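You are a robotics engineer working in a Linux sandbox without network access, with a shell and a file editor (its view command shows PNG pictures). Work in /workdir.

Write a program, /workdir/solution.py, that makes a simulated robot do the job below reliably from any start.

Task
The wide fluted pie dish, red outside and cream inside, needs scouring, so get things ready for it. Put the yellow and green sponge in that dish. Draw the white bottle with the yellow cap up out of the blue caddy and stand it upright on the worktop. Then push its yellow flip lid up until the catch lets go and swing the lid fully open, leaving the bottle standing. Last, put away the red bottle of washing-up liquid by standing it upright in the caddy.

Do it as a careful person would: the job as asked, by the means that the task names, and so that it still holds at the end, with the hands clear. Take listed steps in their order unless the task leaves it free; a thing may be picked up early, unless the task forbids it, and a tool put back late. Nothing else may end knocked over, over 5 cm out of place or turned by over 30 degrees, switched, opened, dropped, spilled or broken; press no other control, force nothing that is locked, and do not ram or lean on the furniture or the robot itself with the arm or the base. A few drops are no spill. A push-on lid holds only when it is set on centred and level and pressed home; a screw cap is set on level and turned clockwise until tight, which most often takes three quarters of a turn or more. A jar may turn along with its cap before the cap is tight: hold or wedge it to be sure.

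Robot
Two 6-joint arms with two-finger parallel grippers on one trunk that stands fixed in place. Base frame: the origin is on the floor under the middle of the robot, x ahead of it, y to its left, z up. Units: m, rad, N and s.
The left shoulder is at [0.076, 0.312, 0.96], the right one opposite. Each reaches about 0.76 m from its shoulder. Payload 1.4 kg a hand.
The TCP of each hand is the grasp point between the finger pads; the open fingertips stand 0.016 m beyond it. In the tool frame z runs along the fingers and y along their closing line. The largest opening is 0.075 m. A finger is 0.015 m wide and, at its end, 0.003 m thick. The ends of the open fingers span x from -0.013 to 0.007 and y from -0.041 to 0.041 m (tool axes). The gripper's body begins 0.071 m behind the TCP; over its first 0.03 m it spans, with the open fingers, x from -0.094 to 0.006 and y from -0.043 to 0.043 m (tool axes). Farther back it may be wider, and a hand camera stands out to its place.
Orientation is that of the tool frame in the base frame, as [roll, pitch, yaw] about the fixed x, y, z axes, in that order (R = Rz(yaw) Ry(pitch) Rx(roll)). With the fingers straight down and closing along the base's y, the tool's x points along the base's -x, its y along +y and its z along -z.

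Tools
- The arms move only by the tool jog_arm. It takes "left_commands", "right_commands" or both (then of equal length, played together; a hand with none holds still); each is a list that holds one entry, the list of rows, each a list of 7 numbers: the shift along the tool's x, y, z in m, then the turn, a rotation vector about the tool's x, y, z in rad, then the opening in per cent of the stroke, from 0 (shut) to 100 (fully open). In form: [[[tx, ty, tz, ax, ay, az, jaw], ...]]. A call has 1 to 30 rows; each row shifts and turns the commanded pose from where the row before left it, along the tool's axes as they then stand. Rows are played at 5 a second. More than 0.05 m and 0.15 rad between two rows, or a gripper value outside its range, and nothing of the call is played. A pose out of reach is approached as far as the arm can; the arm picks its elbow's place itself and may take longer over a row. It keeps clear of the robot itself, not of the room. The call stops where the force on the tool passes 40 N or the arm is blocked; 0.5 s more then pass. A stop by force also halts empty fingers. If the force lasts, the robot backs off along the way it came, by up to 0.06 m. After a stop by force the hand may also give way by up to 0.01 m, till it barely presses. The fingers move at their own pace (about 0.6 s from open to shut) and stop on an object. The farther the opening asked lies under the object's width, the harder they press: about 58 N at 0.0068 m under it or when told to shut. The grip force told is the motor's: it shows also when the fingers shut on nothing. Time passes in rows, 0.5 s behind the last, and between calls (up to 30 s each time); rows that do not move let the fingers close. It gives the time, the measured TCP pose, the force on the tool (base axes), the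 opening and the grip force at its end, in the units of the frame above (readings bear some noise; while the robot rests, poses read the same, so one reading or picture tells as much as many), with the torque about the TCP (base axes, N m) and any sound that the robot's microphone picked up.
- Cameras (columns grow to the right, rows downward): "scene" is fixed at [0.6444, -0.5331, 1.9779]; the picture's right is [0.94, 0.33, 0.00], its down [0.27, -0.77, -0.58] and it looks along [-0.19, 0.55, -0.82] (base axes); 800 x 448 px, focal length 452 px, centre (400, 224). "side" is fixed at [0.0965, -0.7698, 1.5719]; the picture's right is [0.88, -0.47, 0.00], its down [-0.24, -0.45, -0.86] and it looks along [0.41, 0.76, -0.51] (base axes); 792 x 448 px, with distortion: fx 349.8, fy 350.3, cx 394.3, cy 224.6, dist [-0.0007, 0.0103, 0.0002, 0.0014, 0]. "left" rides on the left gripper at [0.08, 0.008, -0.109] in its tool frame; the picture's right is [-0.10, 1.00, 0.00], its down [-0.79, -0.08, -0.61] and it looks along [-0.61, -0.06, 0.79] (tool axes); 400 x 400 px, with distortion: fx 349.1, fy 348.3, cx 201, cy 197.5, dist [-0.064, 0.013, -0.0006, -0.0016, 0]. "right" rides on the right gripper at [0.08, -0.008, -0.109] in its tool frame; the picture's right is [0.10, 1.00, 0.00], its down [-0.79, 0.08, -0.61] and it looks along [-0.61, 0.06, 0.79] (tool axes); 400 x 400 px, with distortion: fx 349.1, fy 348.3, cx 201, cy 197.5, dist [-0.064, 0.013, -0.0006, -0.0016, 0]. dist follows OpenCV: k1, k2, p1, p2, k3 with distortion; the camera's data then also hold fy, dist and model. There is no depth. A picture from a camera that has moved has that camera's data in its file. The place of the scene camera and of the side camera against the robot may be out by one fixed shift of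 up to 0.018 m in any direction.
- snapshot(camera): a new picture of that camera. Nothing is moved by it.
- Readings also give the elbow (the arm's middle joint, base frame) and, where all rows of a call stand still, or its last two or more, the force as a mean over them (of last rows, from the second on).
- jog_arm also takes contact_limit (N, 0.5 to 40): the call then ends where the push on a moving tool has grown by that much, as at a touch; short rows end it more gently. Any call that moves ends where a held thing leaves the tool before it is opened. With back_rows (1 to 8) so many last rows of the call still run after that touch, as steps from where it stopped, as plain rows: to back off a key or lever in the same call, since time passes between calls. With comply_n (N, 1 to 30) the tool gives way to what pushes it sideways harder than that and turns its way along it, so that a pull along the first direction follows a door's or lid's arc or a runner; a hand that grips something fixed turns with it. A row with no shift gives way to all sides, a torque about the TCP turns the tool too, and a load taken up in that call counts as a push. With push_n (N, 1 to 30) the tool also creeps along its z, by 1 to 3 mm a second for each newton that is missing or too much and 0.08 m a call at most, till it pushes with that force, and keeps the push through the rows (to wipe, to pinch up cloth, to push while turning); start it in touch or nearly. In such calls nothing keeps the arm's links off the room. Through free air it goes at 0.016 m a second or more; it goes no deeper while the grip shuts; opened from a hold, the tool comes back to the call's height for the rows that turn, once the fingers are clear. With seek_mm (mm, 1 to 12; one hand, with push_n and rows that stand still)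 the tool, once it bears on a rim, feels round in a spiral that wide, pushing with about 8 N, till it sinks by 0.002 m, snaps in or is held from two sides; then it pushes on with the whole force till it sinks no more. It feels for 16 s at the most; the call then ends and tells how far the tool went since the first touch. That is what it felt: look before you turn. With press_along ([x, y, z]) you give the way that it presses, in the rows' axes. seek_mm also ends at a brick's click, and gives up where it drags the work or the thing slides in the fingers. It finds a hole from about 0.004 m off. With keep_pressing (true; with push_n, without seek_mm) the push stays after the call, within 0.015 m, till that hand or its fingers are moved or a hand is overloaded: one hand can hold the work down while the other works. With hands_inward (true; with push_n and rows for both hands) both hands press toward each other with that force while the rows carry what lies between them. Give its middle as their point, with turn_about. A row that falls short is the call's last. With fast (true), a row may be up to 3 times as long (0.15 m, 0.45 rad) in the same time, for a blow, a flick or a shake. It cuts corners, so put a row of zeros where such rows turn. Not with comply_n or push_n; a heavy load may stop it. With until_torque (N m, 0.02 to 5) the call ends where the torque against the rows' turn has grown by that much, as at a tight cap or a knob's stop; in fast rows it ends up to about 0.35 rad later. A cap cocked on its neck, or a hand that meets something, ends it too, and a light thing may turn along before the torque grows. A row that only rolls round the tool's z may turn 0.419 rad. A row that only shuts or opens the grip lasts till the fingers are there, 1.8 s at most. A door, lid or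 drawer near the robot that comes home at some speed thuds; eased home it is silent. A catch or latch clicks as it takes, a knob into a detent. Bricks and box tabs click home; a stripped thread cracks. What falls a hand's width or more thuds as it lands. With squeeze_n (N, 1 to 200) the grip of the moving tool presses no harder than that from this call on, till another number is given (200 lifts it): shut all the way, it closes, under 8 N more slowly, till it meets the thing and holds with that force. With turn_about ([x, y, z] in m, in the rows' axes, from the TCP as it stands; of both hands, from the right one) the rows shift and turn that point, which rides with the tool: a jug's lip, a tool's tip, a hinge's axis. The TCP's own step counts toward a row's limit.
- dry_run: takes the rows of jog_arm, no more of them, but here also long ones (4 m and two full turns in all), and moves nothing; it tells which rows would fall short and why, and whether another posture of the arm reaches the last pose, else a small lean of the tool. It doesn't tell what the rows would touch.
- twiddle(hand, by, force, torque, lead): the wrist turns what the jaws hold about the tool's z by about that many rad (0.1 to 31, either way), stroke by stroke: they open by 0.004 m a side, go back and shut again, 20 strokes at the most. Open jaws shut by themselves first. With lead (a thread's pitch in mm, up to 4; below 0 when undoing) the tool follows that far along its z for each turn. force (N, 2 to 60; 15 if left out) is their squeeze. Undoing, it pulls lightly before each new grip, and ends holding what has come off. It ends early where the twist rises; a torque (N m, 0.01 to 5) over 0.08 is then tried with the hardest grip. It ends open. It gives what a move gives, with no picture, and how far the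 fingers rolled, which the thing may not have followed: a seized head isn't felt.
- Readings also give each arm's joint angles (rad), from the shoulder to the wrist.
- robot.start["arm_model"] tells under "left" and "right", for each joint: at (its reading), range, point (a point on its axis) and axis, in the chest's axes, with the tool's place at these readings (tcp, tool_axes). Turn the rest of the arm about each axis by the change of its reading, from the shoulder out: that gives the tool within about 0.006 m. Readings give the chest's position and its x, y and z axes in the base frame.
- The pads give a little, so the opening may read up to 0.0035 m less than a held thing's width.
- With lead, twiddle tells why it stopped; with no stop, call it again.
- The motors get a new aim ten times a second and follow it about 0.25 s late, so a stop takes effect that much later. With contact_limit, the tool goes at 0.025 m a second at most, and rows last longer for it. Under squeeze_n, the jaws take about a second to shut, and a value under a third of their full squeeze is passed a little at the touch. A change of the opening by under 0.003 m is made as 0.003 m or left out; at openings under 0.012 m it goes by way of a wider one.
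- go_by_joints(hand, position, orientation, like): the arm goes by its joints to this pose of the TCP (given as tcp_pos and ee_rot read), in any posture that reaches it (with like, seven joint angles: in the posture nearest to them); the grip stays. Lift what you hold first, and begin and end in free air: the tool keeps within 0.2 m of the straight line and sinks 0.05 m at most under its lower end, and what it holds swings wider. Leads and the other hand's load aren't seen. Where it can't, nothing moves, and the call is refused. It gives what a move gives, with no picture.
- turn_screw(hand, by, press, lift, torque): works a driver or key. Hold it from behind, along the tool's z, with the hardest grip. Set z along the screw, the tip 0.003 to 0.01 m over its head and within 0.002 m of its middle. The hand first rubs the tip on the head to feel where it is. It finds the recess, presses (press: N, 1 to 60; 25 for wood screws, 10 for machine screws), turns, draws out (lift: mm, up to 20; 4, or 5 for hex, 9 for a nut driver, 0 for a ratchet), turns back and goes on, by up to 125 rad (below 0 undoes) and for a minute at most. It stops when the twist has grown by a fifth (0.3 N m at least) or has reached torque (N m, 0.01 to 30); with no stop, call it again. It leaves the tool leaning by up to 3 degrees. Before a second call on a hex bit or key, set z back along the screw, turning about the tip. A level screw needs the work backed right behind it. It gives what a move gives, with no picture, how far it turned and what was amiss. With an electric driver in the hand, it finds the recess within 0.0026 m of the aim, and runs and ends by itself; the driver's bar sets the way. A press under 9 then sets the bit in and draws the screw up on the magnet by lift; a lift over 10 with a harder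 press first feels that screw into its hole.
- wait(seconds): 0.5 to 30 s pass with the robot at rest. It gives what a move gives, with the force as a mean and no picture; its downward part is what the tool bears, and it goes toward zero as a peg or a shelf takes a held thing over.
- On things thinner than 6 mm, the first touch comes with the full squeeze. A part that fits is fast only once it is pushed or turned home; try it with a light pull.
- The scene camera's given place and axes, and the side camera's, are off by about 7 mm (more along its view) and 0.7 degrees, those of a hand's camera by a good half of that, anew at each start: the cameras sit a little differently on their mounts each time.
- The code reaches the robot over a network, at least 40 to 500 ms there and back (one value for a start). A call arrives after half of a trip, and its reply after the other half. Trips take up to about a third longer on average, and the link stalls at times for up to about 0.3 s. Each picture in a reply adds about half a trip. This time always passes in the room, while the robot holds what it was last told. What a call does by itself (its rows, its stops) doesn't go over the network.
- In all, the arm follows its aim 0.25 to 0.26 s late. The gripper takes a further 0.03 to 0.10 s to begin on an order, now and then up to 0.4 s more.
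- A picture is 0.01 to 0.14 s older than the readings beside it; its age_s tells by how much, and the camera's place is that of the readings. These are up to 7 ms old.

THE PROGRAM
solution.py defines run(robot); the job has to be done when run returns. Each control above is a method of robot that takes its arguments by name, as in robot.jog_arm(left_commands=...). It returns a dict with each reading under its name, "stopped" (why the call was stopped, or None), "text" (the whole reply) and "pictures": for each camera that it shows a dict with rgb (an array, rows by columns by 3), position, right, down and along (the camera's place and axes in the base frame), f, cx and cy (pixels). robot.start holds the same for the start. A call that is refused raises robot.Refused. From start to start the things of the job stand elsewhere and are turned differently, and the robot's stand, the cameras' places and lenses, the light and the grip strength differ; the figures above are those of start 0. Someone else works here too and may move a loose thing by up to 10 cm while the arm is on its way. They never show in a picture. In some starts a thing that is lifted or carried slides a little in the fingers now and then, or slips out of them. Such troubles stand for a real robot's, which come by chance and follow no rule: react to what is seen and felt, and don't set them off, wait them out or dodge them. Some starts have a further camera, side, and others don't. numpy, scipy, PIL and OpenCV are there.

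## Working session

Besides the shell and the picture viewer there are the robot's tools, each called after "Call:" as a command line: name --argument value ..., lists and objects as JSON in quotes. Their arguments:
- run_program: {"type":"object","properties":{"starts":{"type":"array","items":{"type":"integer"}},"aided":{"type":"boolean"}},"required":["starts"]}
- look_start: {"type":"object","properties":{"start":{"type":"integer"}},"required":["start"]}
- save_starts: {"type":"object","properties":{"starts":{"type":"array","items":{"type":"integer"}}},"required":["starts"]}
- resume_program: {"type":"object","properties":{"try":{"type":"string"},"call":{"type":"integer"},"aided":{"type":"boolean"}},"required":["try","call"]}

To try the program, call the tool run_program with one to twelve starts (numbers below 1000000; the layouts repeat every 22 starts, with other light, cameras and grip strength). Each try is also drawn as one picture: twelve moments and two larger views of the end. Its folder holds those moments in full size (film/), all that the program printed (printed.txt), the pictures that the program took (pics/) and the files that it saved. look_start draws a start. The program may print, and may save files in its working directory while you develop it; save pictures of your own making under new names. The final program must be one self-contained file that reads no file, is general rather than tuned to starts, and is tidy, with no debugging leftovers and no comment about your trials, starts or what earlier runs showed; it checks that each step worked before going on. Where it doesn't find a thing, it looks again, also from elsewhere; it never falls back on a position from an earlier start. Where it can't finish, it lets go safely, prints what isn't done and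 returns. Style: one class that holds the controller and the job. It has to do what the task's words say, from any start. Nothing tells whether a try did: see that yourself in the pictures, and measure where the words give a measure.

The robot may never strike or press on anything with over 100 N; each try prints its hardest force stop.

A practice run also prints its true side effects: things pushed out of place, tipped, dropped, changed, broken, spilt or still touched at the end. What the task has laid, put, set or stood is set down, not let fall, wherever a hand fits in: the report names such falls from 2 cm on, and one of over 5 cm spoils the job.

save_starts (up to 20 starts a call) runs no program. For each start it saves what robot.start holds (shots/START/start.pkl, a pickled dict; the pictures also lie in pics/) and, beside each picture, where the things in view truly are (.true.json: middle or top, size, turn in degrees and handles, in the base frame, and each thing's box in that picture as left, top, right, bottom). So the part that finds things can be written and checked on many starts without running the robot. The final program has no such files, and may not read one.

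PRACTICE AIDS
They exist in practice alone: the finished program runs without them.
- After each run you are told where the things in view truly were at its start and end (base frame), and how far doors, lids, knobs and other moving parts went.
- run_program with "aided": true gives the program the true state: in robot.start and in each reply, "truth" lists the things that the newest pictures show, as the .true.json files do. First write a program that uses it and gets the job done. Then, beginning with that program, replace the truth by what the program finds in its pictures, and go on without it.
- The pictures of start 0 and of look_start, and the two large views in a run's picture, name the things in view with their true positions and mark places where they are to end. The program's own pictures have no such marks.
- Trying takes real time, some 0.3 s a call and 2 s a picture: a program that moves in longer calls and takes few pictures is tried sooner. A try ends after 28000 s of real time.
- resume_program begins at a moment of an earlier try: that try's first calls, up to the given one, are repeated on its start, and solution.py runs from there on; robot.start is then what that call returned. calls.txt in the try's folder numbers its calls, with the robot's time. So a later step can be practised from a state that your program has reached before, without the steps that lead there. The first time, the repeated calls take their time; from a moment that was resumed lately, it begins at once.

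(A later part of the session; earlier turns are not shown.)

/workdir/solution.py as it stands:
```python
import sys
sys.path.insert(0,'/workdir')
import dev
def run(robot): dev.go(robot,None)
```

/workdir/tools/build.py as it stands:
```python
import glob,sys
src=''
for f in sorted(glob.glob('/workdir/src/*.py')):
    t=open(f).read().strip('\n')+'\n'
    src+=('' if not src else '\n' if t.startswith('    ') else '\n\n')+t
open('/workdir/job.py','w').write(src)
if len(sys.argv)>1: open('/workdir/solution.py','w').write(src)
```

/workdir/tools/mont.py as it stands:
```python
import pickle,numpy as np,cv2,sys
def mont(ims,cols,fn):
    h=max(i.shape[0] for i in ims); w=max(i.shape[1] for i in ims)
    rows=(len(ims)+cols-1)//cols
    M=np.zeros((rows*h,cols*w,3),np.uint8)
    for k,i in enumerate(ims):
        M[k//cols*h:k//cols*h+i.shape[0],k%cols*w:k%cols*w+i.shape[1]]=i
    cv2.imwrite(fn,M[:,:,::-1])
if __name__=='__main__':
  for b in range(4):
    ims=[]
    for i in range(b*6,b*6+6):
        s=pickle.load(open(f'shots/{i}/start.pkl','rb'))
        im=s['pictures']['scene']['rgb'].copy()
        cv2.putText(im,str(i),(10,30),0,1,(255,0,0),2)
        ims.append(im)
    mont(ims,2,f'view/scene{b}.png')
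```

```bash
cd /workdir && python3 tools/build.py x && diff solution.py solution_v50.py; awk 'length>120' solution.py | wc -l; wc -l solution.py; cat /tmp/mB.txt; cat tools/mock4.py
```

```text
1360c1360
<         straight off it. If it has come along all the same, the hand goes back, centres it and tries again."""
---
>         straight off it. If it isn't seen lying there then, the hand goes back, centres it and tries again."""
1371c1371
<             if self.attempt(self.sight, hand, 'sponge', 0.012) or not self.sponge_clings(hand):
---
>             if self.attempt(self.sight, hand, 'sponge', 0.012):
1373,1379d1372
< 
<     def sponge_clings(self, hand):
<         """Whether the hand's camera shows the sponge's colours right by a fingertip."""
<         view, near = self.hand_view(hand), FINGERTIP[3] + mesh(*[[-0.007, 0.007]] * 3)
<         shown = np.maximum(colour(view, 'green')[1], colour(view, 'yellow')[1]) * view.clear
<         tips = [area(view, np.zeros(6), carried(self.pose(hand), points)) for points in (near, near * MIRROR)]
<         return (shown * np.maximum(*tips)).sum() > 100
0
1526 solution.py
200 L2 48s <s 71,6> |rRw+sRd(23) @22 c1.3 [ 0.42 -0.23]->[ 0.48 -0.29] |sRd(24) @5 c1.3 [ 0.51 -0.07]->[ 0.   -0.01] |wLw(20) @0 c0.5 [0.54 0.11]->[ 0.44 -0.08] |lid [h130 p3 s14 m33 at 0.43 yaw -65] |rRc(20) @14 c1.4 [ 0.48 -0.28]->[ 0.08 -0.06] d=0.24
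201 L3 38s |rRw+sRd(18) @22 c1.5 [ 0.42 -0.19]->[0.6  0.04] <s 5,54> |sRd(18) @5 c1.5 [0.48 0.01]->[ 0. -0.] |wLw(30) @0 c0.3 [0.56 0.23]->[ 0.44 -0.09] |lid [h130 p2 s14 m25 at 0.44 yaw -90] |rLc(23) @14 c0.7 [0.59 0.04]->[-0.   -0.06] d=0.44
202 L4 55s |sRd(14) @5 c2.4 [0.46 0.  ]->[ 0. -0.] |rRw+wLw(18) @17 c0.6 [ 0.42 -0.22]->[ 0.52 -0.26] |wLw(23) @0 c0.5 [0.49 0.19]->[ 0.44 -0.12] |lid [h130 p3 s13 m32 at 0.45 yaw -66] |rRc(23) @5 c1.6 [ 0.53 -0.26]->[ 0.11 -0.07] d=0.29
203 L5 39s <s 49,-18> |rRw+sRd(23) @22 c1.0 [ 0.45 -0.3 ]->[ 0.6  -0.07] |sRd(23) @5 c1.0 [ 0.47 -0.1 ]->[0.   0.01] |wLw(22) @0 c0.5 [0.55 0.13]->[ 0.44 -0.1 ] |lid [h130 p3 s14 m34 at 0.42 yaw -70] |rLc(14) @2 c1.3 [ 0.62 -0.08]->[-0.   -0.07] d=0.35
204 L6 21s <d -42,-29> |sRd(22) @5 c1.1 [ 0.43 -0.14]->[ 0.   -0.01] |wLw(21) @0 c0.5 [0.55 0.09]->[ 0.44 -0.1 ] |lid [h130 p2 s14 m32 at 0.44 yaw -63] |rRc(25) @5 c1.1 [ 0.53 -0.26]->[ 0.07 -0.07] d=0.24
205 L7 61s |sLw+sRd(9) @22 c3.0 [0.43 0.09]->[ 0.45 -0.03] |sRd(9) @5 c2.6 [ 0.43 -0.04]->[-0.01 -0.  ] |wLw(30) @0 c0.4 [0.56 0.2 ]->[ 0.44 -0.1 ] |lid [h130 p3 s14 m34 at 0.43 yaw -90] <r 52,43> |rRw+rLc(31) @31 c0.4 [ 0.59 -0.2 ]->[0.44 0.05] |rLc(33) @14 c0.3 [0.44 0.05]->[-0.   -0.06] d=0.41
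206 L8 30s |rRw+sRd(24) @22 c1.0 [ 0.45 -0.24]->[ 0.6  -0.13] |sRd(24) @5 c0.9 [ 0.46 -0.11]->[ 0.   -0.01] |wLw(21) @0 c0.6 [0.56 0.07]->[ 0.44 -0.11] |lid [h130 p3 s14 m23 at 0.45 yaw -70] |rRc(22) @14 c1.3 [ 0.6  -0.13]->[ 0.06 -0.06] d=0.23
207 L9 21s |sRd(23) @5 c1.2 [ 0.47 -0.07]->[0.   0.01] |wLw(20) @0 c0.5 [0.52 0.17]->[ 0.44 -0.08] |lid [h130 p2 s14 m32 at 0.42 yaw -65] |rRc(22) @5 c1.4 [ 0.5  -0.31]->[ 0.1  -0.07] d=0.24
208 L10 42s |rRw+sRd(20) @22 c1.5 [ 0.44 -0.23]->[ 0.6  -0.04] |sRd(20) @5 c1.4 [ 0.48 -0.1 ]->[-0.01  0.  ] |wLw(23) @0 c0.5 [0.54 0.15]->[ 0.44 -0.12] |lid [h130 p3 s14 m34 at 0.44 yaw -70] |rLc(22) @14 c1.1 [ 0.59 -0.01]->[-0.   -0.06] d=0.36
209 L11 16s |sRd(14) @7 c3.2 [ 0.48 -0.13]->[-0.01 -0.01] |wLw(17) @0 c0.7 [0.54 0.07]->[ 0.44 -0.12] |lid [h130 p2 s14 m31 at 0.44 yaw -61] |rRc(27) @14 c0.8 [ 0.5  -0.35]->[ 0.05 -0.07] d=0.26
210 L12 15s |sRd(23) @5 c0.9 [ 0.45 -0.12]->[0.01 0.  ] |wLw(19) @0 c0.6 [0.52 0.14]->[ 0.44 -0.1 ] |lid [h130 p2 s14 m30 at 0.44 yaw -57] |rRc(23) @14 c1.5 [ 0.48 -0.29]->[ 0.1  -0.06] d=0.21
211 L13 17s <s -2,-66> |sRd(14) @7 c2.3 [ 0.48 -0.14]->[-0.02 -0.01] |wLw(20) @0 c0.6 [0.55 0.11]->[ 0.44 -0.08] |lid [h130 p2 s13 m27 at 0.45 yaw -57] |rLc(19) @4 c1.1 [ 0.47 -0.26]->[ 0.   -0.07] d=0.28
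212 L14 38s |rRw+sRd(19) @22 c1.4 [ 0.42 -0.29]->[ 0.57 -0.12] |sRd(21) @5 c1.4 [ 0.42 -0.06]->[-0.  0.] |wLw(23) @0 c0.5 [0.56 0.09]->[ 0.44 -0.09] |lid [h130 p3 s14 m34 at 0.43 yaw -71] <r -54,65> |rLc(4) @0 c2.1 [ 0.54 -0.06]->[-0.   -0.06] d=0.29
"""mock4.py LO HI [nudge] [layouts]: planning with noisy places; prints dead ends"""
from mock3 import *
class N(M):
    nudge=0
    def jitter(s,n,a,yaw=0):
        s.W[n]=s.W[n]+np.r_[s.rng.normal(size=2)*a,0,s.rng.normal()*yaw,0,0]
    def let_go(s,h):
        n=s.arms[h].holds; super().let_go(h)
        if n: s.W[n][2]=s.things[n][2]; s.jitter(n,0.004 if s.site_of(n)=='caddy' else 0.009,0.08)
    def recover(s,*a):
        s.k=getattr(s,'k',0)+1
        if s.k>2: raise SystemExit
        super().recover(*a)
    def move(s,names):
        for _ in range(200):
            d=np.r_[level(s.rng.uniform(0,7))*s.rng.uniform(0.04,0.1),s.rng.uniform(-0.4,0.4)*(names[0]!='caddy'),0,0]
            rest=s.blocks('left',{n:v for n,v in s.W.items() if n not in names})[:-1]
            pts=np.vstack([placed(s.W[n]+d,around(b,0.0)*[1,1,0]+0.01*UP) for n in names for b in s.thing(n).blocks[:1]])
            if pts[:,0].min()>EDGE+0.02 and pts[:,0].max()<0.85 and room(pts,0.0,solid(rest))>0.015: break
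        else: return
        for n in names: s.W[n]=s.W[n]+d
        s.out.append(f'<{names[0][0]} {d[0]*1e3:.0f},{d[1]*1e3:.0f}>'); s.survey()
    def best_plan(s,name,*a):
        if s.nudge and s.rng.random()<0.35:
            s.nudge-=1; n=s.rng.choice([name,name,'dish' if name=='sponge' else name])
            if s.site_of(n)!='caddy': s.move([n])
        p=super().best_plan(name,*a); mg=np.array(s.rate_legs(p.legs,p.choice[None])[0])[:,0]
        s.out.append(f"@{mg.argmin()} c{p.cost:.1f} {s.W[p.legs[0][0]][:2].round(2)}->{p.choice[4:6].round(2)}"); return p
def go(seed,nudge,lay=None):
    i=seed%22 if lay is None else lay[seed%len(lay)]
    m=N(i); m.rng=np.random.default_rng(seed); m.random=np.random.default_rng(seed); m.nudge=nudge; t=time.time()
    for n in ('sponge','red bottle','dish'): m.jitter(n,0.008,0.08*(n!='dish'))
    d=np.r_[m.rng.normal(size=2)*0.01+[0.008,0],0,0,0,0]
    for n in m.W: m.W[n]=m.W[n]+d
    job.print=lambda *a:m.out.append('\n     !!'+' '.join(map(str,a))) if a[0] not in('Next:','The job is done.') else 0
    try: m.run()
    except SystemExit: m.out.append('DEAD '+' '.join(f'{n[0]}{v[[0,1,3]].round(3)}' for n,v in m.W.items()))
    print(seed,f'L{i} {time.time()-t:.0f}s',*[o for o in m.out if not o.lstrip('-').isdigit()],f"d={distance(m.W['white bottle'],m.W['red bottle']):.2f}",flush=True)
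if __name__=='__main__':
    for k in range(int(sys.argv[1]),int(sys.argv[2])): go(k,int(sys.argv[3]) if len(sys.argv)>3 else 0,eval(sys.argv[4]) if len(sys.argv)>4 else None)
```

Call:
run_program --starts '[111,112,113,114,115,116,117,118,119,120,121,122]' --aided false

```text
start 111: the program ran to its end; ended at 273 s after 124 calls; force stops 0; side effects: none; picture: runs/053_start111/film.png
truly, at the start (base frame, m): sponge middle [0.412, -0.03, 0.939]; pie dish middle [0.653, -0.165, 0.945], turned -88.0 degrees; cream cleaner middle [0.541, 0.198, 1.03], turned -90.0 degrees; main worktop top [0.74, -0.06, 0.923], turned -90.0 degrees; cream cleaner flip lid middle [0.541, 0.198, 1.137], turned to -0.0 degrees (shut 0.0, open 150.0); washing-up liquid middle [0.421, -0.188, 1.035], turned -99.0 degrees; carry caddy middle [0.6, 0.288, 1.028], turned -90.0 degrees; grey-blue bowl middle [0.55, -0.502, 0.965], turned -90.0 degrees; cutlery drawer middle [0.575, 0.499, 0.718], slid to 0.0 (shut 0.0, open 0.42)
truly, at the end (base frame, m): sponge middle [0.672, -0.191, 0.946]; pie dish middle [0.653, -0.165, 0.945], turned -88.0 degrees; cream cleaner middle [0.441, -0.008, 1.026], turned -66.0 degrees; main worktop top [0.74, -0.06, 0.923], turned -90.0 degrees; cream cleaner flip lid middle [0.478, 0.008, 1.137], turned to 149.2 degrees (shut 0.0, open 150.0); washing-up liquid middle [0.545, 0.299, 1.039], turned -79.0 degrees; carry caddy middle [0.6, 0.288, 1.028], turned -90.0 degrees; grey-blue bowl middle [0.55, -0.502, 0.965], turned -90.0 degrees
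truly, parts that move: cream cleaner flip lid turns from 0 (shut) to 150 (open) degrees: -0 at the start, -0 to 149.2 on the way, 149.2 at the end; cutlery drawer slides from 0 (shut) to 420 (open) mm: 0 at the start, 0 to 0 on the way, 0 at the end; kitchen scale tare button slides from 0 (shut) to 2 (open) mm: -0 at the start, -0 to -0 on the way, -0 at the end; front lid clip turns from 0 (shut) to 90 (open) degrees: 0 at the start, 0 to 0 on the way, 0 at the end; right lid clip turns from 0 (shut) to 90 (open) degrees: 0 at the start, 0 to 0 on the way, 0 at the end; left lid clip turns from 0 (shut) to 90 (open) degrees: 0 at the start, 0 to 0 on the way, 0 at the end; back lid clip turns from 0 (shut) to 90 (open) degrees: 0 at the start, 0 to 0 on the way, 0 at the end
Next: put the sponge in the dish
Next: stand the white bottle on the worktop
Next: open the flip lid
Next: stand the red bottle in the caddy
The job is done.

start 112: the program ran to its end; ended at 274 s after 144 calls; force stops 0; side effects: none; picture: runs/053_start112/film.png
truly, at the start (base frame, m): sponge middle [0.43, -0.088, 0.939]; pie dish middle [0.673, -0.19, 0.945], turned -123.0 degrees; cream cleaner middle [0.541, 0.098, 1.03], turned -90.0 degrees; main worktop top [0.74, -0.16, 0.923], turned -90.0 degrees; cream cleaner flip lid middle [0.541, 0.098, 1.137], turned to -0.0 degrees (shut 0.0, open 150.0); washing-up liquid middle [0.418, -0.248, 1.035], turned -22.0 degrees; carry caddy middle [0.6, 0.188, 1.028], turned -90.0 degrees; cutlery drawer middle [0.575, 0.399, 0.718], slid to 0.0 (shut 0.0, open 0.42); grey-blue bowl middle [0.55, -0.602, 0.965], turned -90.0 degrees
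truly, at the end (base frame, m): sponge middle [0.665, -0.176, 0.946]; pie dish middle [0.673, -0.19, 0.945], turned -123.0 degrees; cream cleaner middle [0.437, -0.093, 1.026], turned -62.0 degrees; main worktop top [0.74, -0.16, 0.923], turned -90.0 degrees; cream cleaner flip lid middle [0.472, -0.075, 1.137], turned to 150.0 degrees (shut 0.0, open 150.0); washing-up liquid middle [0.532, 0.126, 1.039], turned 28.0 degrees; carry caddy middle [0.6, 0.188, 1.028], turned -90.0 degrees
truly, parts that move: cream cleaner flip lid turns from 0 (shut) to 150 (open) degrees: -0 at the start, -0 to 150 on the way, 150 at the end; cutlery drawer slides from 0 (shut) to 420 (open) mm: 0 at the start, 0 to 0 on the way, 0 at the end; front lid clip turns from 0 (shut) to 90 (open) degrees: 0 at the start, 0 to 0 on the way, 0 at the end; right lid clip turns from 0 (shut) to 90 (open) degrees: 0 at the start, 0 to 0 on the way, 0 at the end; left lid clip turns from 0 (shut) to 90 (open) degrees: 0 at the start, 0 to 0 on the way, 0 at the end; back lid clip turns from 0 (shut) to 90 (open) degrees: 0 at the start, 0 to 0 on the way, 0 at the end
Next: put the sponge in the dish
Next: put the sponge in the dish
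Next: stand the white bottle on the worktop
Next: open the flip lid
Next: stand the red bottle in the caddy
The job is done.

start 113: the program ran to its end; ended at 269 s after 149 calls; force stops 0; side effects: none; picture: runs/053_start113/film.png
truly, at the start (base frame, m): sponge middle [0.437, -0.038, 0.939]; pie dish middle [0.704, -0.153, 0.945], turned -156.0 degrees; cream cleaner middle [0.541, 0.226, 1.03], turned -90.0 degrees; main worktop top [0.74, -0.06, 0.923], turned -90.0 degrees; cream cleaner flip lid middle [0.541, 0.226, 1.137], turned to -0.0 degrees (shut 0.0, open 150.0); washing-up liquid middle [0.405, -0.201, 1.035], turned 142.0 degrees; carry caddy middle [0.6, 0.316, 1.028], turned -90.0 degrees; grey-blue bowl middle [0.55, -0.474, 0.965], turned -90.0 degrees; cutlery drawer middle [0.575, 0.499, 0.718], slid to 0.0 (shut 0.0, open 0.42)
truly, at the end (base frame, m): sponge middle [0.695, -0.152, 0.946]; pie dish middle [0.704, -0.153, 0.945], turned -156.0 degrees; cream cleaner middle [0.424, -0.097, 1.026], turned -82.0 degrees; main worktop top [0.74, -0.06, 0.923], turned -90.0 degrees; cream cleaner flip lid middle [0.463, -0.092, 1.137], turned to 150.0 degrees (shut 0.0, open 150.0); washing-up liquid middle [0.539, 0.323, 1.039], turned -148.0 degrees; carry caddy middle [0.6, 0.316, 1.028], turned -90.0 degrees; grey-blue bowl middle [0.55, -0.474, 0.965], turned -90.0 degrees
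truly, parts that move: cream cleaner flip lid turns from 0 (shut) to 150 (open) degrees: -0 at the start, -0 to 150 on the way, 150 at the end; cutlery drawer slides from 0 (shut) to 420 (open) mm: 0 at the start, 0 to 0 on the way, 0 at the end; front lid clip turns from 0 (shut) to 90 (open) degrees: 0 at the start, 0 to 0 on the way, 0 at the end; left lid clip turns from 0 (shut) to 90 (open) degrees: 0 at the start, 0 to 0 on the way, 0 at the end; right lid clip turns from 0 (shut) to 90 (open) degrees: 0 at the start, 0 to 0 on the way, 0 at the end; back lid clip turns from 0 (shut) to 90 (open) degrees: 0 at the start, 0 to 0 on the way, 0 at the end
Next: put the sponge in the dish
Next: put the sponge in the dish
Next: stand the white bottle on the worktop
Next: open the flip lid
Next: stand the red bottle in the caddy
The job is done.

start 114: the program ran to its end; ended at 284 s after 151 calls; force stops 0; side effects: none; picture: runs/053_start114/film.png
truly, at the start (base frame, m): sponge middle [0.447, 0.02, 0.939]; pie dish middle [0.672, -0.093, 0.945], turned -162.0 degrees; cream cleaner middle [0.493, 0.2, 1.03], turned -90.0 degrees; main worktop top [0.74, -0.11, 0.923], turned -90.0 degrees; cream cleaner flip lid middle [0.493, 0.2, 1.137], turned to -0.0 degrees (shut 0.0, open 150.0); washing-up liquid middle [0.417, -0.193, 1.035], turned -167.0 degrees; carry caddy middle [0.552, 0.29, 1.028], turned -90.0 degrees; grey-blue bowl middle [0.502, -0.5, 0.965], turned -90.0 degrees; kitchen scale tare button middle [0.641, -0.545, 0.942], slid to -0.0 (shut 0.0, open 0.002)
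truly, at the end (base frame, m): sponge middle [0.664, -0.079, 0.946]; pie dish middle [0.672, -0.093, 0.945], turned -162.0 degrees; cream cleaner middle [0.454, -0.093, 1.026], turned -75.0 degrees; main worktop top [0.74, -0.11, 0.923], turned -90.0 degrees; cream cleaner flip lid middle [0.492, -0.083, 1.137], turned to 150.0 degrees (shut 0.0, open 150.0); washing-up liquid middle [0.488, 0.198, 1.039], turned -124.0 degrees; carry caddy middle [0.552, 0.29, 1.028], turned -90.0 degrees; grey-blue bowl middle [0.502, -0.5, 0.965], turned -90.0 degrees
truly, parts that move: cream cleaner flip lid turns from 0 (shut) to 150 (open) degrees: -0 at the start, -0 to 150 on the way, 150 at the end; kitchen scale tare button slides from 0 (shut) to 2 (open) mm: -0 at the start, -0 to -0 on the way, -0 at the end; cutlery drawer slides from 0 (shut) to 420 (open) mm: 0 at the start, 0 to 0 on the way, 0 at the end; front lid clip turns from 0 (shut) to 90 (open) degrees: 0 at the start, 0 to 0 on the way, 0 at the end; right lid clip turns from 0 (shut) to 90 (open) degrees: 0 at the start, 0 to 0 on the way, 0 at the end; left lid clip turns from 0 (shut) to 90 (open) degrees: 0 at the start, 0 to 0 on the way, 0 at the end; back lid clip turns from 0 (shut) to 90 (open) degrees: 0 at the start, 0 to 0 on the way, 0 at the end
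Next: put the sponge in the dish
Next: put the sponge in the dish
Next: stand the white bottle on the worktop
Next: open the flip lid
Next: stand the red bottle in the caddy
The job is done.

start 115: the program ran to its end; ended at 328 s after 162 calls; force stops 0; side effects: none; picture: runs/053_start115/film.png
truly, at the start (base frame, m): sponge middle [0.414, -0.078, 0.939]; pie dish middle [0.684, -0.297, 0.945], turned 107.0 degrees; cream cleaner middle [0.541, 0.134, 1.03], turned -90.0 degrees; main worktop top [0.74, -0.16, 0.923], turned -90.0 degrees; cream cleaner flip lid middle [0.541, 0.134, 1.137], turned to -0.0 degrees (shut 0.0, open 150.0); washing-up liquid middle [0.429, -0.289, 1.035], turned 172.0 degrees; carry caddy middle [0.6, 0.224, 1.028], turned -90.0 degrees; grey-blue bowl middle [0.55, -0.566, 0.965], turned -90.0 degrees; cutlery drawer middle [0.575, 0.399, 0.718], slid to 0.0 (shut 0.0, open 0.42)
truly, at the end (base frame, m): sponge middle [0.682, -0.284, 0.946]; pie dish middle [0.684, -0.297, 0.945], turned 107.0 degrees; cream cleaner middle [0.455, -0.112, 1.026], turned -70.0 degrees; main worktop top [0.74, -0.16, 0.923], turned -90.0 degrees; cream cleaner flip lid middle [0.492, -0.098, 1.137], turned to 149.9 degrees (shut 0.0, open 150.0); washing-up liquid middle [0.523, 0.228, 1.039], turned -100.0 degrees; carry caddy middle [0.6, 0.224, 1.028], turned -90.0 degrees; grey-blue bowl middle [0.55, -0.566, 0.965], turned -90.0 degrees
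truly, parts that move: cream cleaner flip lid turns from 0 (shut) to 150 (open) degrees: -0 at the start, -0 to 150 on the way, 149.9 at the end; cutlery drawer slides from 0 (shut) to 420 (open) mm: 0 at the start, 0 to 0 on the way, 0 at the end; kitchen scale tare button slides from 0 (shut) to 2 (open) mm: -0 at the start, -0 to -0 on the way, -0 at the end; front lid clip turns from 0 (shut) to 90 (open) degrees: 0 at the start, 0 to 0 on the way, 0 at the end; left lid clip turns from 0 (shut) to 90 (open) degrees: 0 at the start, 0 to 0 on the way, 0 at the end; right lid clip turns from 0 (shut) to 90 (open) degrees: 0 at the start, 0 to 0 on the way, 0 at the end; back lid clip turns from 0 (shut) to 90 (open) degrees: 0 at the start, 0 to 0 on the way, 0 at the end
Next: put the sponge in the dish
Trouble: the right arm stopped: stopped in row 1 (right hand): the held thing left the tool; the commanded pose is now the measured one
Next: put the sponge in the dish
Next: put the sponge in the dish
Next: stand the white bottle on the worktop
Next: open the flip lid
Next: stand the red bottle in the caddy
The job is done.

start 116: the program ran to its end; ended at 245 s after 125 calls; force stops 0; side effects: none; picture: runs/053_start116/film.png
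truly, at the start (base frame, m): sponge middle [0.411, -0.125, 0.939]; pie dish middle [0.742, -0.341, 0.945], turned -94.0 degrees; cream cleaner middle [0.541, 0.103, 1.03], turned -90.0 degrees; main worktop top [0.74, -0.16, 0.923], turned -90.0 degrees; cream cleaner flip lid middle [0.541, 0.103, 1.137], turned to -0.0 degrees (shut 0.0, open 150.0); washing-up liquid middle [0.508, -0.249, 1.035], turned 34.0 degrees; carry caddy middle [0.6, 0.193, 1.028], turned -90.0 degrees; cutlery drawer middle [0.575, 0.399, 0.718], slid to 0.0 (shut 0.0, open 0.42); grey-blue bowl middle [0.55, -0.597, 0.965], turned -90.0 degrees
truly, at the end (base frame, m): sponge middle [0.747, -0.337, 0.946]; pie dish middle [0.742, -0.341, 0.945], turned -95.0 degrees; cream cleaner middle [0.42, -0.091, 1.026], turned -62.0 degrees; main worktop top [0.74, -0.16, 0.923], turned -90.0 degrees; cream cleaner flip lid middle [0.454, -0.073, 1.139], turned to 141.0 degrees (shut 0.0, open 150.0); washing-up liquid middle [0.533, 0.122, 1.039], turned 76.0 degrees; carry caddy middle [0.6, 0.193, 1.028], turned -90.0 degrees
truly, parts that move: cream cleaner flip lid turns from 0 (shut) to 150 (open) degrees: -0 at the start, -0 to 141 on the way, 141 at the end; cutlery drawer slides from 0 (shut) to 420 (open) mm: 0 at the start, 0 to 0 on the way, 0 at the end; right lid clip turns from 0 (shut) to 90 (open) degrees: 0 at the start, 0 to 0 on the way, 0 at the end; front lid clip turns from 0 (shut) to 90 (open) degrees: 0 at the start, 0 to 0 on the way, 0 at the end; back lid clip turns from 0 (shut) to 90 (open) degrees: 0 at the start, 0 to 0 on the way, 0 at the end
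Next: put the sponge in the dish
Trouble: the right camera does not show the sponge where it should be
Next: stand the white bottle on the worktop
Next: open the flip lid
Next: stand the red bottle in the caddy
The job is done.

start 117: the program ran to its end; ended at 229 s after 121 calls; force stops 0; side effects: none; picture: runs/053_start117/film.png
truly, at the start (base frame, m): sponge middle [0.408, 0.067, 0.939]; pie dish middle [0.705, -0.071, 0.945], turned 6.0 degrees; cream cleaner middle [0.541, 0.201, 1.03], turned -90.0 degrees; main worktop top [0.74, -0.06, 0.923], turned -90.0 degrees; cream cleaner flip lid middle [0.541, 0.201, 1.137], turned to -0.0 degrees (shut 0.0, open 150.0); washing-up liquid middle [0.512, -0.247, 1.035], turned 93.0 degrees; carry caddy middle [0.6, 0.291, 1.028], turned -90.0 degrees; grey-blue bowl middle [0.55, -0.499, 0.965], turned -90.0 degrees; cutlery drawer middle [0.575, 0.499, 0.718], slid to 0.0 (shut 0.0, open 0.42)
truly, at the end (base frame, m): sponge middle [0.69, -0.061, 0.946]; pie dish middle [0.705, -0.071, 0.945], turned 6.0 degrees; cream cleaner middle [0.434, -0.089, 1.026], turned -85.0 degrees; main worktop top [0.74, -0.06, 0.923], turned -90.0 degrees; cream cleaner flip lid middle [0.474, -0.085, 1.137], turned to 150.0 degrees (shut 0.0, open 150.0); washing-up liquid middle [0.535, 0.293, 1.039], turned 110.0 degrees; carry caddy middle [0.6, 0.291, 1.028], turned -90.0 degrees; grey-blue bowl middle [0.55, -0.499, 0.965], turned -90.0 degrees
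truly, parts that move: cream cleaner flip lid turns from 0 (shut) to 150 (open) degrees: -0 at the start, -0 to 150 on the way, 150 at the end; cutlery drawer slides from 0 (shut) to 420 (open) mm: 0 at the start, 0 to 0 on the way, 0 at the end; front lid clip turns from 0 (shut) to 90 (open) degrees: 0 at the start, 0 to 0 on the way, 0 at the end; right lid clip turns from 0 (shut) to 90 (open) degrees: 0 at the start, 0 to 0 on the way, 0 at the end; left lid clip turns from 0 (shut) to 90 (open) degrees: 0 at the start, 0 to 0 on the way, 0 at the end; back lid clip turns from 0 (shut) to 90 (open) degrees: 0 at the start, 0 to 0 on the way, 0 at the end; kitchen scale tare button slides from 0 (shut) to 2 (open) mm: -0 at the start, -0 to -0 on the way, -0 at the end
Next: put the sponge in the dish
Next: stand the white bottle on the worktop
Trouble: the left arm stopped: stopped (left hand): the held thing left the tool; the commanded pose is now the measured one
Next: open the flip lid
Next: stand the red bottle in the caddy
Trouble: a pose is out of reach of the left arm
Trouble: a pose is out of reach of the left arm
The job is done.

start 118: the program ran to its end; ended at 308 s after 149 calls; force stops 0; side effects: none; picture: runs/053_start118/film.png
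truly, at the start (base frame, m): sponge middle [0.438, -0.108, 0.939]; pie dish middle [0.666, -0.339, 0.945], turned -97.0 degrees; cream cleaner middle [0.541, 0.075, 1.03], turned -90.0 degrees; main worktop top [0.74, -0.21, 0.923], turned -90.0 degrees; cream cleaner flip lid middle [0.541, 0.075, 1.137], turned to -0.0 degrees (shut 0.0, open 150.0); washing-up liquid middle [0.427, -0.231, 1.035], turned 68.0 degrees; carry caddy middle [0.6, 0.165, 1.028], turned -90.0 degrees; cutlery drawer middle [0.575, 0.349, 0.718], slid to 0.0 (shut 0.0, open 0.42); grey-blue bowl middle [0.55, -0.625, 0.965], turned -90.0 degrees
truly, at the end (base frame, m): sponge middle [0.67, -0.333, 0.946]; pie dish middle [0.666, -0.339, 0.945], turned -97.0 degrees; cream cleaner middle [0.448, -0.107, 1.026], turned -63.0 degrees; main worktop top [0.74, -0.21, 0.923], turned -90.0 degrees; cream cleaner flip lid middle [0.483, -0.088, 1.137], turned to 150.0 degrees (shut 0.0, open 150.0); washing-up liquid middle [0.535, 0.104, 1.039], turned 103.0 degrees; carry caddy middle [0.6, 0.165, 1.028], turned -90.0 degrees
truly, parts that move: cream cleaner flip lid turns from 0 (shut) to 150 (open) degrees: -0 at the start, -0 to 150 on the way, 150 at the end; cutlery drawer slides from 0 (shut) to 420 (open) mm: 0 at the start, 0 to 0 on the way, 0 at the end; front lid clip turns from 0 (shut) to 90 (open) degrees: 0 at the start, 0 to 0 on the way, 0 at the end; right lid clip turns from 0 (shut) to 90 (open) degrees: 0 at the start, 0 to 0 on the way, 0 at the end; left lid clip turns from 0 (shut) to 90 (open) degrees: 0 at the start, 0 to 0 on the way, 0 at the end; back lid clip turns from 0 (shut) to 90 (open) degrees: 0 at the start, 0 to 0 on the way, 0 at the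 end
Next: put the sponge in the dish
Next: stand the white bottle on the worktop
Next: stand the white bottle on the worktop
Next: open the flip lid
Next: stand the red bottle in the caddy
The job is done.

start 119: the program ran to its end; ended at 307 s after 138 calls; force stops 0; side effects: none; picture: runs/053_start119/film.png
truly, at the start (base frame, m): sponge middle [0.432, -0.074, 0.939]; pie dish middle [0.669, -0.247, 0.945], turned 93.0 degrees; cream cleaner middle [0.489, 0.15, 1.03], turned -90.0 degrees; main worktop top [0.74, -0.16, 0.923], turned -90.0 degrees; cream cleaner flip lid middle [0.489, 0.15, 1.137], turned to -0.0 degrees (shut 0.0, open 150.0); washing-up liquid middle [0.471, -0.319, 1.035], turned 81.0 degrees; carry caddy middle [0.548, 0.24, 1.028], turned -90.0 degrees; grey-blue bowl middle [0.498, -0.55, 0.965], turned -90.0 degrees; left crockery cupboard door middle [0.409, -0.176, 0.462], turned to 0.0 degrees (shut 0.0, open 100.0)
truly, at the end (base frame, m): sponge middle [0.664, -0.235, 0.946]; pie dish middle [0.669, -0.247, 0.945], turned 93.0 degrees; cream cleaner middle [0.437, -0.105, 1.026], turned -60.0 degrees; main worktop top [0.74, -0.16, 0.923], turned -90.0 degrees; cream cleaner flip lid middle [0.472, -0.085, 1.137], turned to 150.0 degrees (shut 0.0, open 150.0); washing-up liquid middle [0.478, 0.161, 1.039], turned 100.0 degrees; carry caddy middle [0.548, 0.24, 1.028], turned -90.0 degrees; grey-blue bowl middle [0.498, -0.55, 0.965], turned -90.0 degrees
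truly, parts that move: cream cleaner flip lid turns from 0 (shut) to 150 (open) degrees: -0 at the start, -0 to 150 on the way, 150 at the end; left crockery cupboard door turns from 0 (shut) to 100 (open) degrees: 0 at the start, 0 to 0 on the way, 0 at the end; cutlery drawer slides from 0 (shut) to 420 (open) mm: 0 at the start, 0 to 0 on the way, 0 at the end; oven function knob turns from 0 (shut) to 315 (open) degrees: 135 at the start, 135 to 135 on the way, 135 at the end; front lid clip turns from 0 (shut) to 90 (open) degrees: 0 at the start, 0 to 0 on the way, 0 at the end; right lid clip turns from 0 (shut) to 90 (open) degrees: 0 at the start, 0 to 0 on the way, 0 at the end; kitchen scale tare button slides from 0 (shut) to 2 (open) mm: -0 at the start, -0 to -0 on the way, -0 at the end; left lid clip turns from 0 (shut) to 90 (open) degrees: 0 at the start, 0 to 0 on the way, 0 at the end
Next: put the sponge in the dish
Next: stand the white bottle on the worktop
Trouble: the left arm stopped: stopped (left hand): the held thing left the tool; the commanded pose is now the measured one
Next: stand the white bottle on the worktop
Next: open the flip lid
Next: stand the red bottle in the caddy
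The job is done.

start 120: the program ran to its end; ended at 266 s after 140 calls; force stops 0; side effects: none; picture: runs/053_start120/film.png
truly, at the start (base frame, m): sponge middle [0.479, -0.108, 0.939]; pie dish middle [0.713, -0.224, 0.945], turned 17.0 degrees; cream cleaner middle [0.541, 0.127, 1.03], turned -90.0 degrees; main worktop top [0.74, -0.16, 0.923], turned -90.0 degrees; cream cleaner flip lid middle [0.541, 0.127, 1.137], turned to -0.0 degrees (shut 0.0, open 150.0); washing-up liquid middle [0.432, -0.241, 1.035], turned -61.0 degrees; carry caddy middle [0.6, 0.217, 1.028], turned -90.0 degrees; grey-blue bowl middle [0.55, -0.573, 0.965], turned -90.0 degrees; cutlery drawer middle [0.575, 0.399, 0.718], slid to 0.0 (shut 0.0, open 0.42)
truly, at the end (base frame, m): sponge middle [0.712, -0.24, 0.946]; pie dish middle [0.713, -0.224, 0.945], turned 17.0 degrees; cream cleaner middle [0.417, -0.098, 1.026], turned -66.0 degrees; main worktop top [0.74, -0.16, 0.923], turned -90.0 degrees; cream cleaner flip lid middle [0.454, -0.082, 1.137], turned to 150.0 degrees (shut 0.0, open 150.0); washing-up liquid middle [0.539, 0.221, 1.039], turned 32.0 degrees; carry caddy middle [0.6, 0.217, 1.028], turned -90.0 degrees; grey-blue bowl middle [0.55, -0.573, 0.965], turned -90.0 degrees
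truly, parts that move: cream cleaner flip lid turns from 0 (shut) to 150 (open) degrees: -0 at the start, -0 to 150 on the way, 150 at the end; cutlery drawer slides from 0 (shut) to 420 (open) mm: 0 at the start, 0 to 0 on the way, 0 at the end; front lid clip turns from 0 (shut) to 90 (open) degrees: 0 at the start, 0 to 0 on the way, 0 at the end; left lid clip turns from 0 (shut) to 90 (open) degrees: 0 at the start, 0 to 0 on the way, 0 at the end; right lid clip turns from 0 (shut) to 90 (open) degrees: 0 at the start, 0 to 0 on the way, 0 at the end; back lid clip turns from 0 (shut) to 90 (open) degrees: 0 at the start, 0 to 0 on the way, 0 at the end
Next: put the sponge in the dish
Next: put the sponge in the dish
Next: stand the white bottle on the worktop
Next: open the flip lid
Next: stand the red bottle in the caddy
The job is done.

start 121: the program ran to its end; ended at 308 s after 144 calls; force stops 0; side effects: none; picture: runs/053_start121/film.png
truly, at the start (base frame, m): sponge middle [0.487, -0.106, 0.939]; pie dish middle [0.704, -0.288, 0.945], turned -80.0 degrees; cream cleaner middle [0.541, 0.085, 1.03], turned -90.0 degrees; main worktop top [0.74, -0.26, 0.923], turned -90.0 degrees; cream cleaner flip lid middle [0.541, 0.085, 1.137], turned to -0.0 degrees (shut 0.0, open 150.0); washing-up liquid middle [0.506, -0.329, 1.035], turned -106.0 degrees; carry caddy middle [0.6, 0.175, 1.028], turned -90.0 degrees; cutlery drawer middle [0.575, 0.299, 0.718], slid to 0.0 (shut 0.0, open 0.42); grey-blue bowl middle [0.55, -0.615, 0.965], turned -90.0 degrees; left crockery cupboard door middle [0.409, -0.276, 0.462], turned to 0.0 degrees (shut 0.0, open 100.0)
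truly, at the end (base frame, m): sponge middle [0.701, -0.277, 0.946]; pie dish middle [0.704, -0.288, 0.945], turned -80.0 degrees; cream cleaner middle [0.426, -0.115, 1.026], turned -67.0 degrees; main worktop top [0.74, -0.26, 0.923], turned -90.0 degrees; cream cleaner flip lid middle [0.462, -0.099, 1.137], turned to 150.0 degrees (shut 0.0, open 150.0); washing-up liquid middle [0.531, 0.122, 1.039], turned -107.0 degrees; carry caddy middle [0.6, 0.175, 1.028], turned -90.0 degrees
truly, parts that move: cream cleaner flip lid turns from 0 (shut) to 150 (open) degrees: -0 at the start, -0 to 150 on the way, 150 at the end; cutlery drawer slides from 0 (shut) to 420 (open) mm: 0 at the start, 0 to 0 on the way, 0 at the end; left crockery cupboard door turns from 0 (shut) to 100 (open) degrees: 0 at the start, 0 to 0 on the way, 0 at the end; kitchen scale tare button slides from 0 (shut) to 2 (open) mm: -0 at the start, -0 to -0 on the way, -0 at the end; front lid clip turns from 0 (shut) to 90 (open) degrees: 0 at the start, 0 to 0 on the way, 0 at the end; left lid clip turns from 0 (shut) to 90 (open) degrees: 0 at the start, 0 to 0 on the way, 0 at the end; right lid clip turns from 0 (shut) to 90 (open) degrees: 0 at the start, 0 to 0 on the way, 0 at the end; back lid clip turns from 0 (shut) to 90 (open) degrees: 0 at the start, 0 to 0 on the way, 0 at the end
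Next: put the sponge in the dish
Next: put the sponge in the dish
Next: stand the white bottle on the worktop
Next: open the flip lid
Next: stand the red bottle in the caddy
The job is done.

start 122: the program ran to its end; ended at 253 s after 120 calls; force stops 0; side effects: none; picture: runs/053_start122/film.png
truly, at the start (base frame, m): sponge middle [0.441, -0.105, 0.939]; pie dish middle [0.652, -0.14, 0.945], turned -174.0 degrees; cream cleaner middle [0.505, 0.15, 1.03], turned -90.0 degrees; main worktop top [0.74, -0.16, 0.923], turned -90.0 degrees; cream cleaner flip lid middle [0.505, 0.15, 1.137], turned to -0.0 degrees (shut 0.0, open 150.0); washing-up liquid middle [0.454, -0.269, 1.035], turned 164.0 degrees; carry caddy middle [0.564, 0.24, 1.028], turned -90.0 degrees; grey-blue bowl middle [0.514, -0.55, 0.965], turned -90.0 degrees
truly, at the end (base frame, m): sponge middle [0.654, -0.142, 0.946]; pie dish middle [0.652, -0.14, 0.945], turned -174.0 degrees; cream cleaner middle [0.45, -0.052, 1.026], turned -52.0 degrees; main worktop top [0.74, -0.16, 0.923], turned -90.0 degrees; cream cleaner flip lid middle [0.481, -0.028, 1.137], turned to 150.0 degrees (shut 0.0, open 150.0); washing-up liquid middle [0.502, 0.243, 1.039], turned -132.0 degrees; carry caddy middle [0.564, 0.24, 1.028], turned -90.0 degrees; grey-blue bowl middle [0.514, -0.55, 0.965], turned -90.0 degrees
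truly, parts that move: cream cleaner flip lid turns from 0 (shut) to 150 (open) degrees: -0 at the start, -0 to 150 on the way, 150 at the end; cutlery drawer slides from 0 (shut) to 420 (open) mm: 0 at the start, 0 to 0 on the way, 0 at the end; front lid clip turns from 0 (shut) to 90 (open) degrees: 0 at the start, 0 to 0 on the way, 0 at the end; right lid clip turns from 0 (shut) to 90 (open) degrees: 0 at the start, 0 to 0 on the way, 0 at the end; left lid clip turns from 0 (shut) to 90 (open) degrees: 0 at the start, 0 to 0 on the way, 0 at the end; back lid clip turns from 0 (shut) to 90 (open) degrees: 0 at the start, 0 to 0 on the way, 0 at the end
Next: put the sponge in the dish
Next: stand the white bottle on the worktop
Next: open the flip lid
Next: stand the red bottle in the caddy
The job is done.
```

```bash
cd /workdir && cp solution.py solution_v53.py && cp -r src src_v53 && cat tools/show.sh; cat runs/053_start116/calls.txt | sed -n 70,110p; ls runs/053_start116/pics | tr '\n' ' '
```

```text
#!/bin/bash
# show.sh RUN LO HI : printed lines between two call numbers
awk -v lo=$2 -v hi=$3 'match($0,/^\[[0-9]+\]/){n=substr($0,2,RLENGTH-2)+0} n>=lo&&n<=hi' $(ls /workdir/runs/$1/log.txt /workdir/runs/$1*/log.txt /workdir/runs/$1*/printed.txt 2>/dev/null | sort -t/ -k5 -s | head -1) | cut -c1-${4:-200}
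70 136.9 s jog_arm
71 137.2 s snapshot
72 138.0 s snapshot
73 140.6 s jog_arm
74 140.8 s snapshot
75 144.2 s jog_arm
76 145.8 s jog_arm
77 147.5 s jog_arm
78 152.6 s jog_arm
79 152.8 s snapshot
80 155.3 s jog_arm
81 156.5 s jog_arm
82 156.7 s snapshot
83 159.3 s jog_arm
84 164.2 s jog_arm
85 165.8 s jog_arm
86 167.9 s jog_arm
87 168.2 s snapshot
88 171.6 s jog_arm
89 176.1 s jog_arm
90 178.3 s jog_arm
91 180.6 s jog_arm
92 182.2 s jog_arm
93 182.4 s snapshot
94 185.2 s jog_arm
95 190.0 s jog_arm
96 191.7 s jog_arm
97 193.2 s jog_arm
98 195.6 s jog_arm
99 200.5 s jog_arm
100 200.8 s snapshot
101 207.2 s jog_arm
102 207.4 s snapshot
103 208.4 s snapshot
104 211.8 s jog_arm
105 212.1 s snapshot
106 215.5 s jog_arm
107 217.2 s jog_arm
108 218.2 s go_by_joints
109 219.2 s go_by_joints
110 219.5 s snapshot
000_left.json 000_left.png 000_right.json 000_right.png 000_scene.json 000_scene.png 000_side.json 000_side.png 007_scene.json 007_scene.png 010_right.json 010_right.png 013_scene.json 013_scene.png 015_scene.json 015_scene.png 016_right.json 016_right.png 018_right.json 018_right.png 021_right.json 021_right.png 023_right.json 023_right.png 025_right.json 025_right.png 032_scene.json 032_scene.png 035_scene.json 035_scene.png 046_right.json 046_right.png 047_right.json 047_right.png 050_scene.json 050_scene.png 053_scene.json 053_scene.png 054_left.json 054_left.png 056_left.json 056_left.png 059_left.json 059_left.png 066_scene.json 066_scene.png 074_scene.json 074_scene.png 083_left.json 083_left.png 086_scene.json 086_scene.png 088_scene.json 088_scene.png 089_left.json 089_left.png 091_left.json 091_left.png 097_right.json 097_right.png 101_right.json 101_right.png 107_right.json 107_right.png 114_right.json 114_right.png 123_scene.json 123_scene.png 125_scene.json 125_scene.png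 126_right.json 126_right.png 128_right.json 128_right.png 134_scene.json 134_scene.png 140_scene.json 140_scene.png 147_right.json 147_right.png 150_scene.json 150_scene.png 
```

```bash
cd /workdir && cat runs/053_start117/calls.txt | sed -n 90,125p | cut -c1-260
```

```text
90 188.8 s jog_arm
91 188.8 s snapshot
92 189.4 s snapshot
93 192.6 s jog_arm
94 192.7 s snapshot
95 196.0 s jog_arm
96 197.6 s jog_arm
97 198.5 s go_by_joints
98 199.3 s go_by_joints
99 200.5 s jog_arm
100 200.6 s snapshot
101 204.3 s go_by_joints
102 205.2 s go_by_joints
103 206.0 s go_by_joints
104 207.0 s go_by_joints
105 208.0 s go_by_joints
106 208.8 s go_by_joints
107 209.8 s go_by_joints
108 210.8 s go_by_joints
109 211.7 s go_by_joints
110 211.8 s snapshot
111 213.0 s go_by_joints
112 213.8 s go_by_joints
113 214.8 s go_by_joints
114 215.7 s go_by_joints
115 218.1 s jog_arm
116 219.5 s jog_arm
117 221.1 s jog_arm
118 223.2 s jog_arm
119 223.3 s snapshot
120 229.2 s jog_arm
121 229.2 s snapshot
```

```bash
cd /workdir && cat tools/pics.py; python3 tools/pics.py 053_start116 right 4 1 97-114; ls runs/053_start116 runs/053_start116/film
```

```text
import sys,glob,cv2,numpy as np
sys.path.insert(0,'tools')
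from mont import mont
run=sys.argv[1]; pat=sys.argv[2].split(','); cols=int(sys.argv[3]); sc=float(sys.argv[4]) if len(sys.argv)>4 else 1
lo,hi=(map(int,sys.argv[5].split('-')) if len(sys.argv)>5 else (1,9999))
fs=sorted(f for p in pat for f in glob.glob(f'runs/{run}*/pics/*_{p}.png'))
ims=[]
for f in fs:
    n=int(f.split('/')[-1].split('_')[0])
    if not lo<=n<=hi: continue
    im=cv2.resize(cv2.imread(f)[:,:,::-1],None,fx=sc,fy=sc,interpolation=cv2.INTER_CUBIC if sc>1 else cv2.INTER_AREA).copy()
    cv2.putText(im,f.split('/')[-1][:-4],(5,18),0,0.55,(255,0,255),2); ims.append(im)
mont(ims,cols,'view/p.png'); print(len(ims))
4
runs/053_start116:
calls.txt
film
film.png
pics
printed.txt
solution.py

runs/053_start116/film:
00_0s.png
01_22s.png
02_39s.png
03_53s.png
04_73s.png
05_89s.png
06_111s.png
07_131s.png
08_164s.png
09_201s.png
10_219s.png
11_245s.png
```

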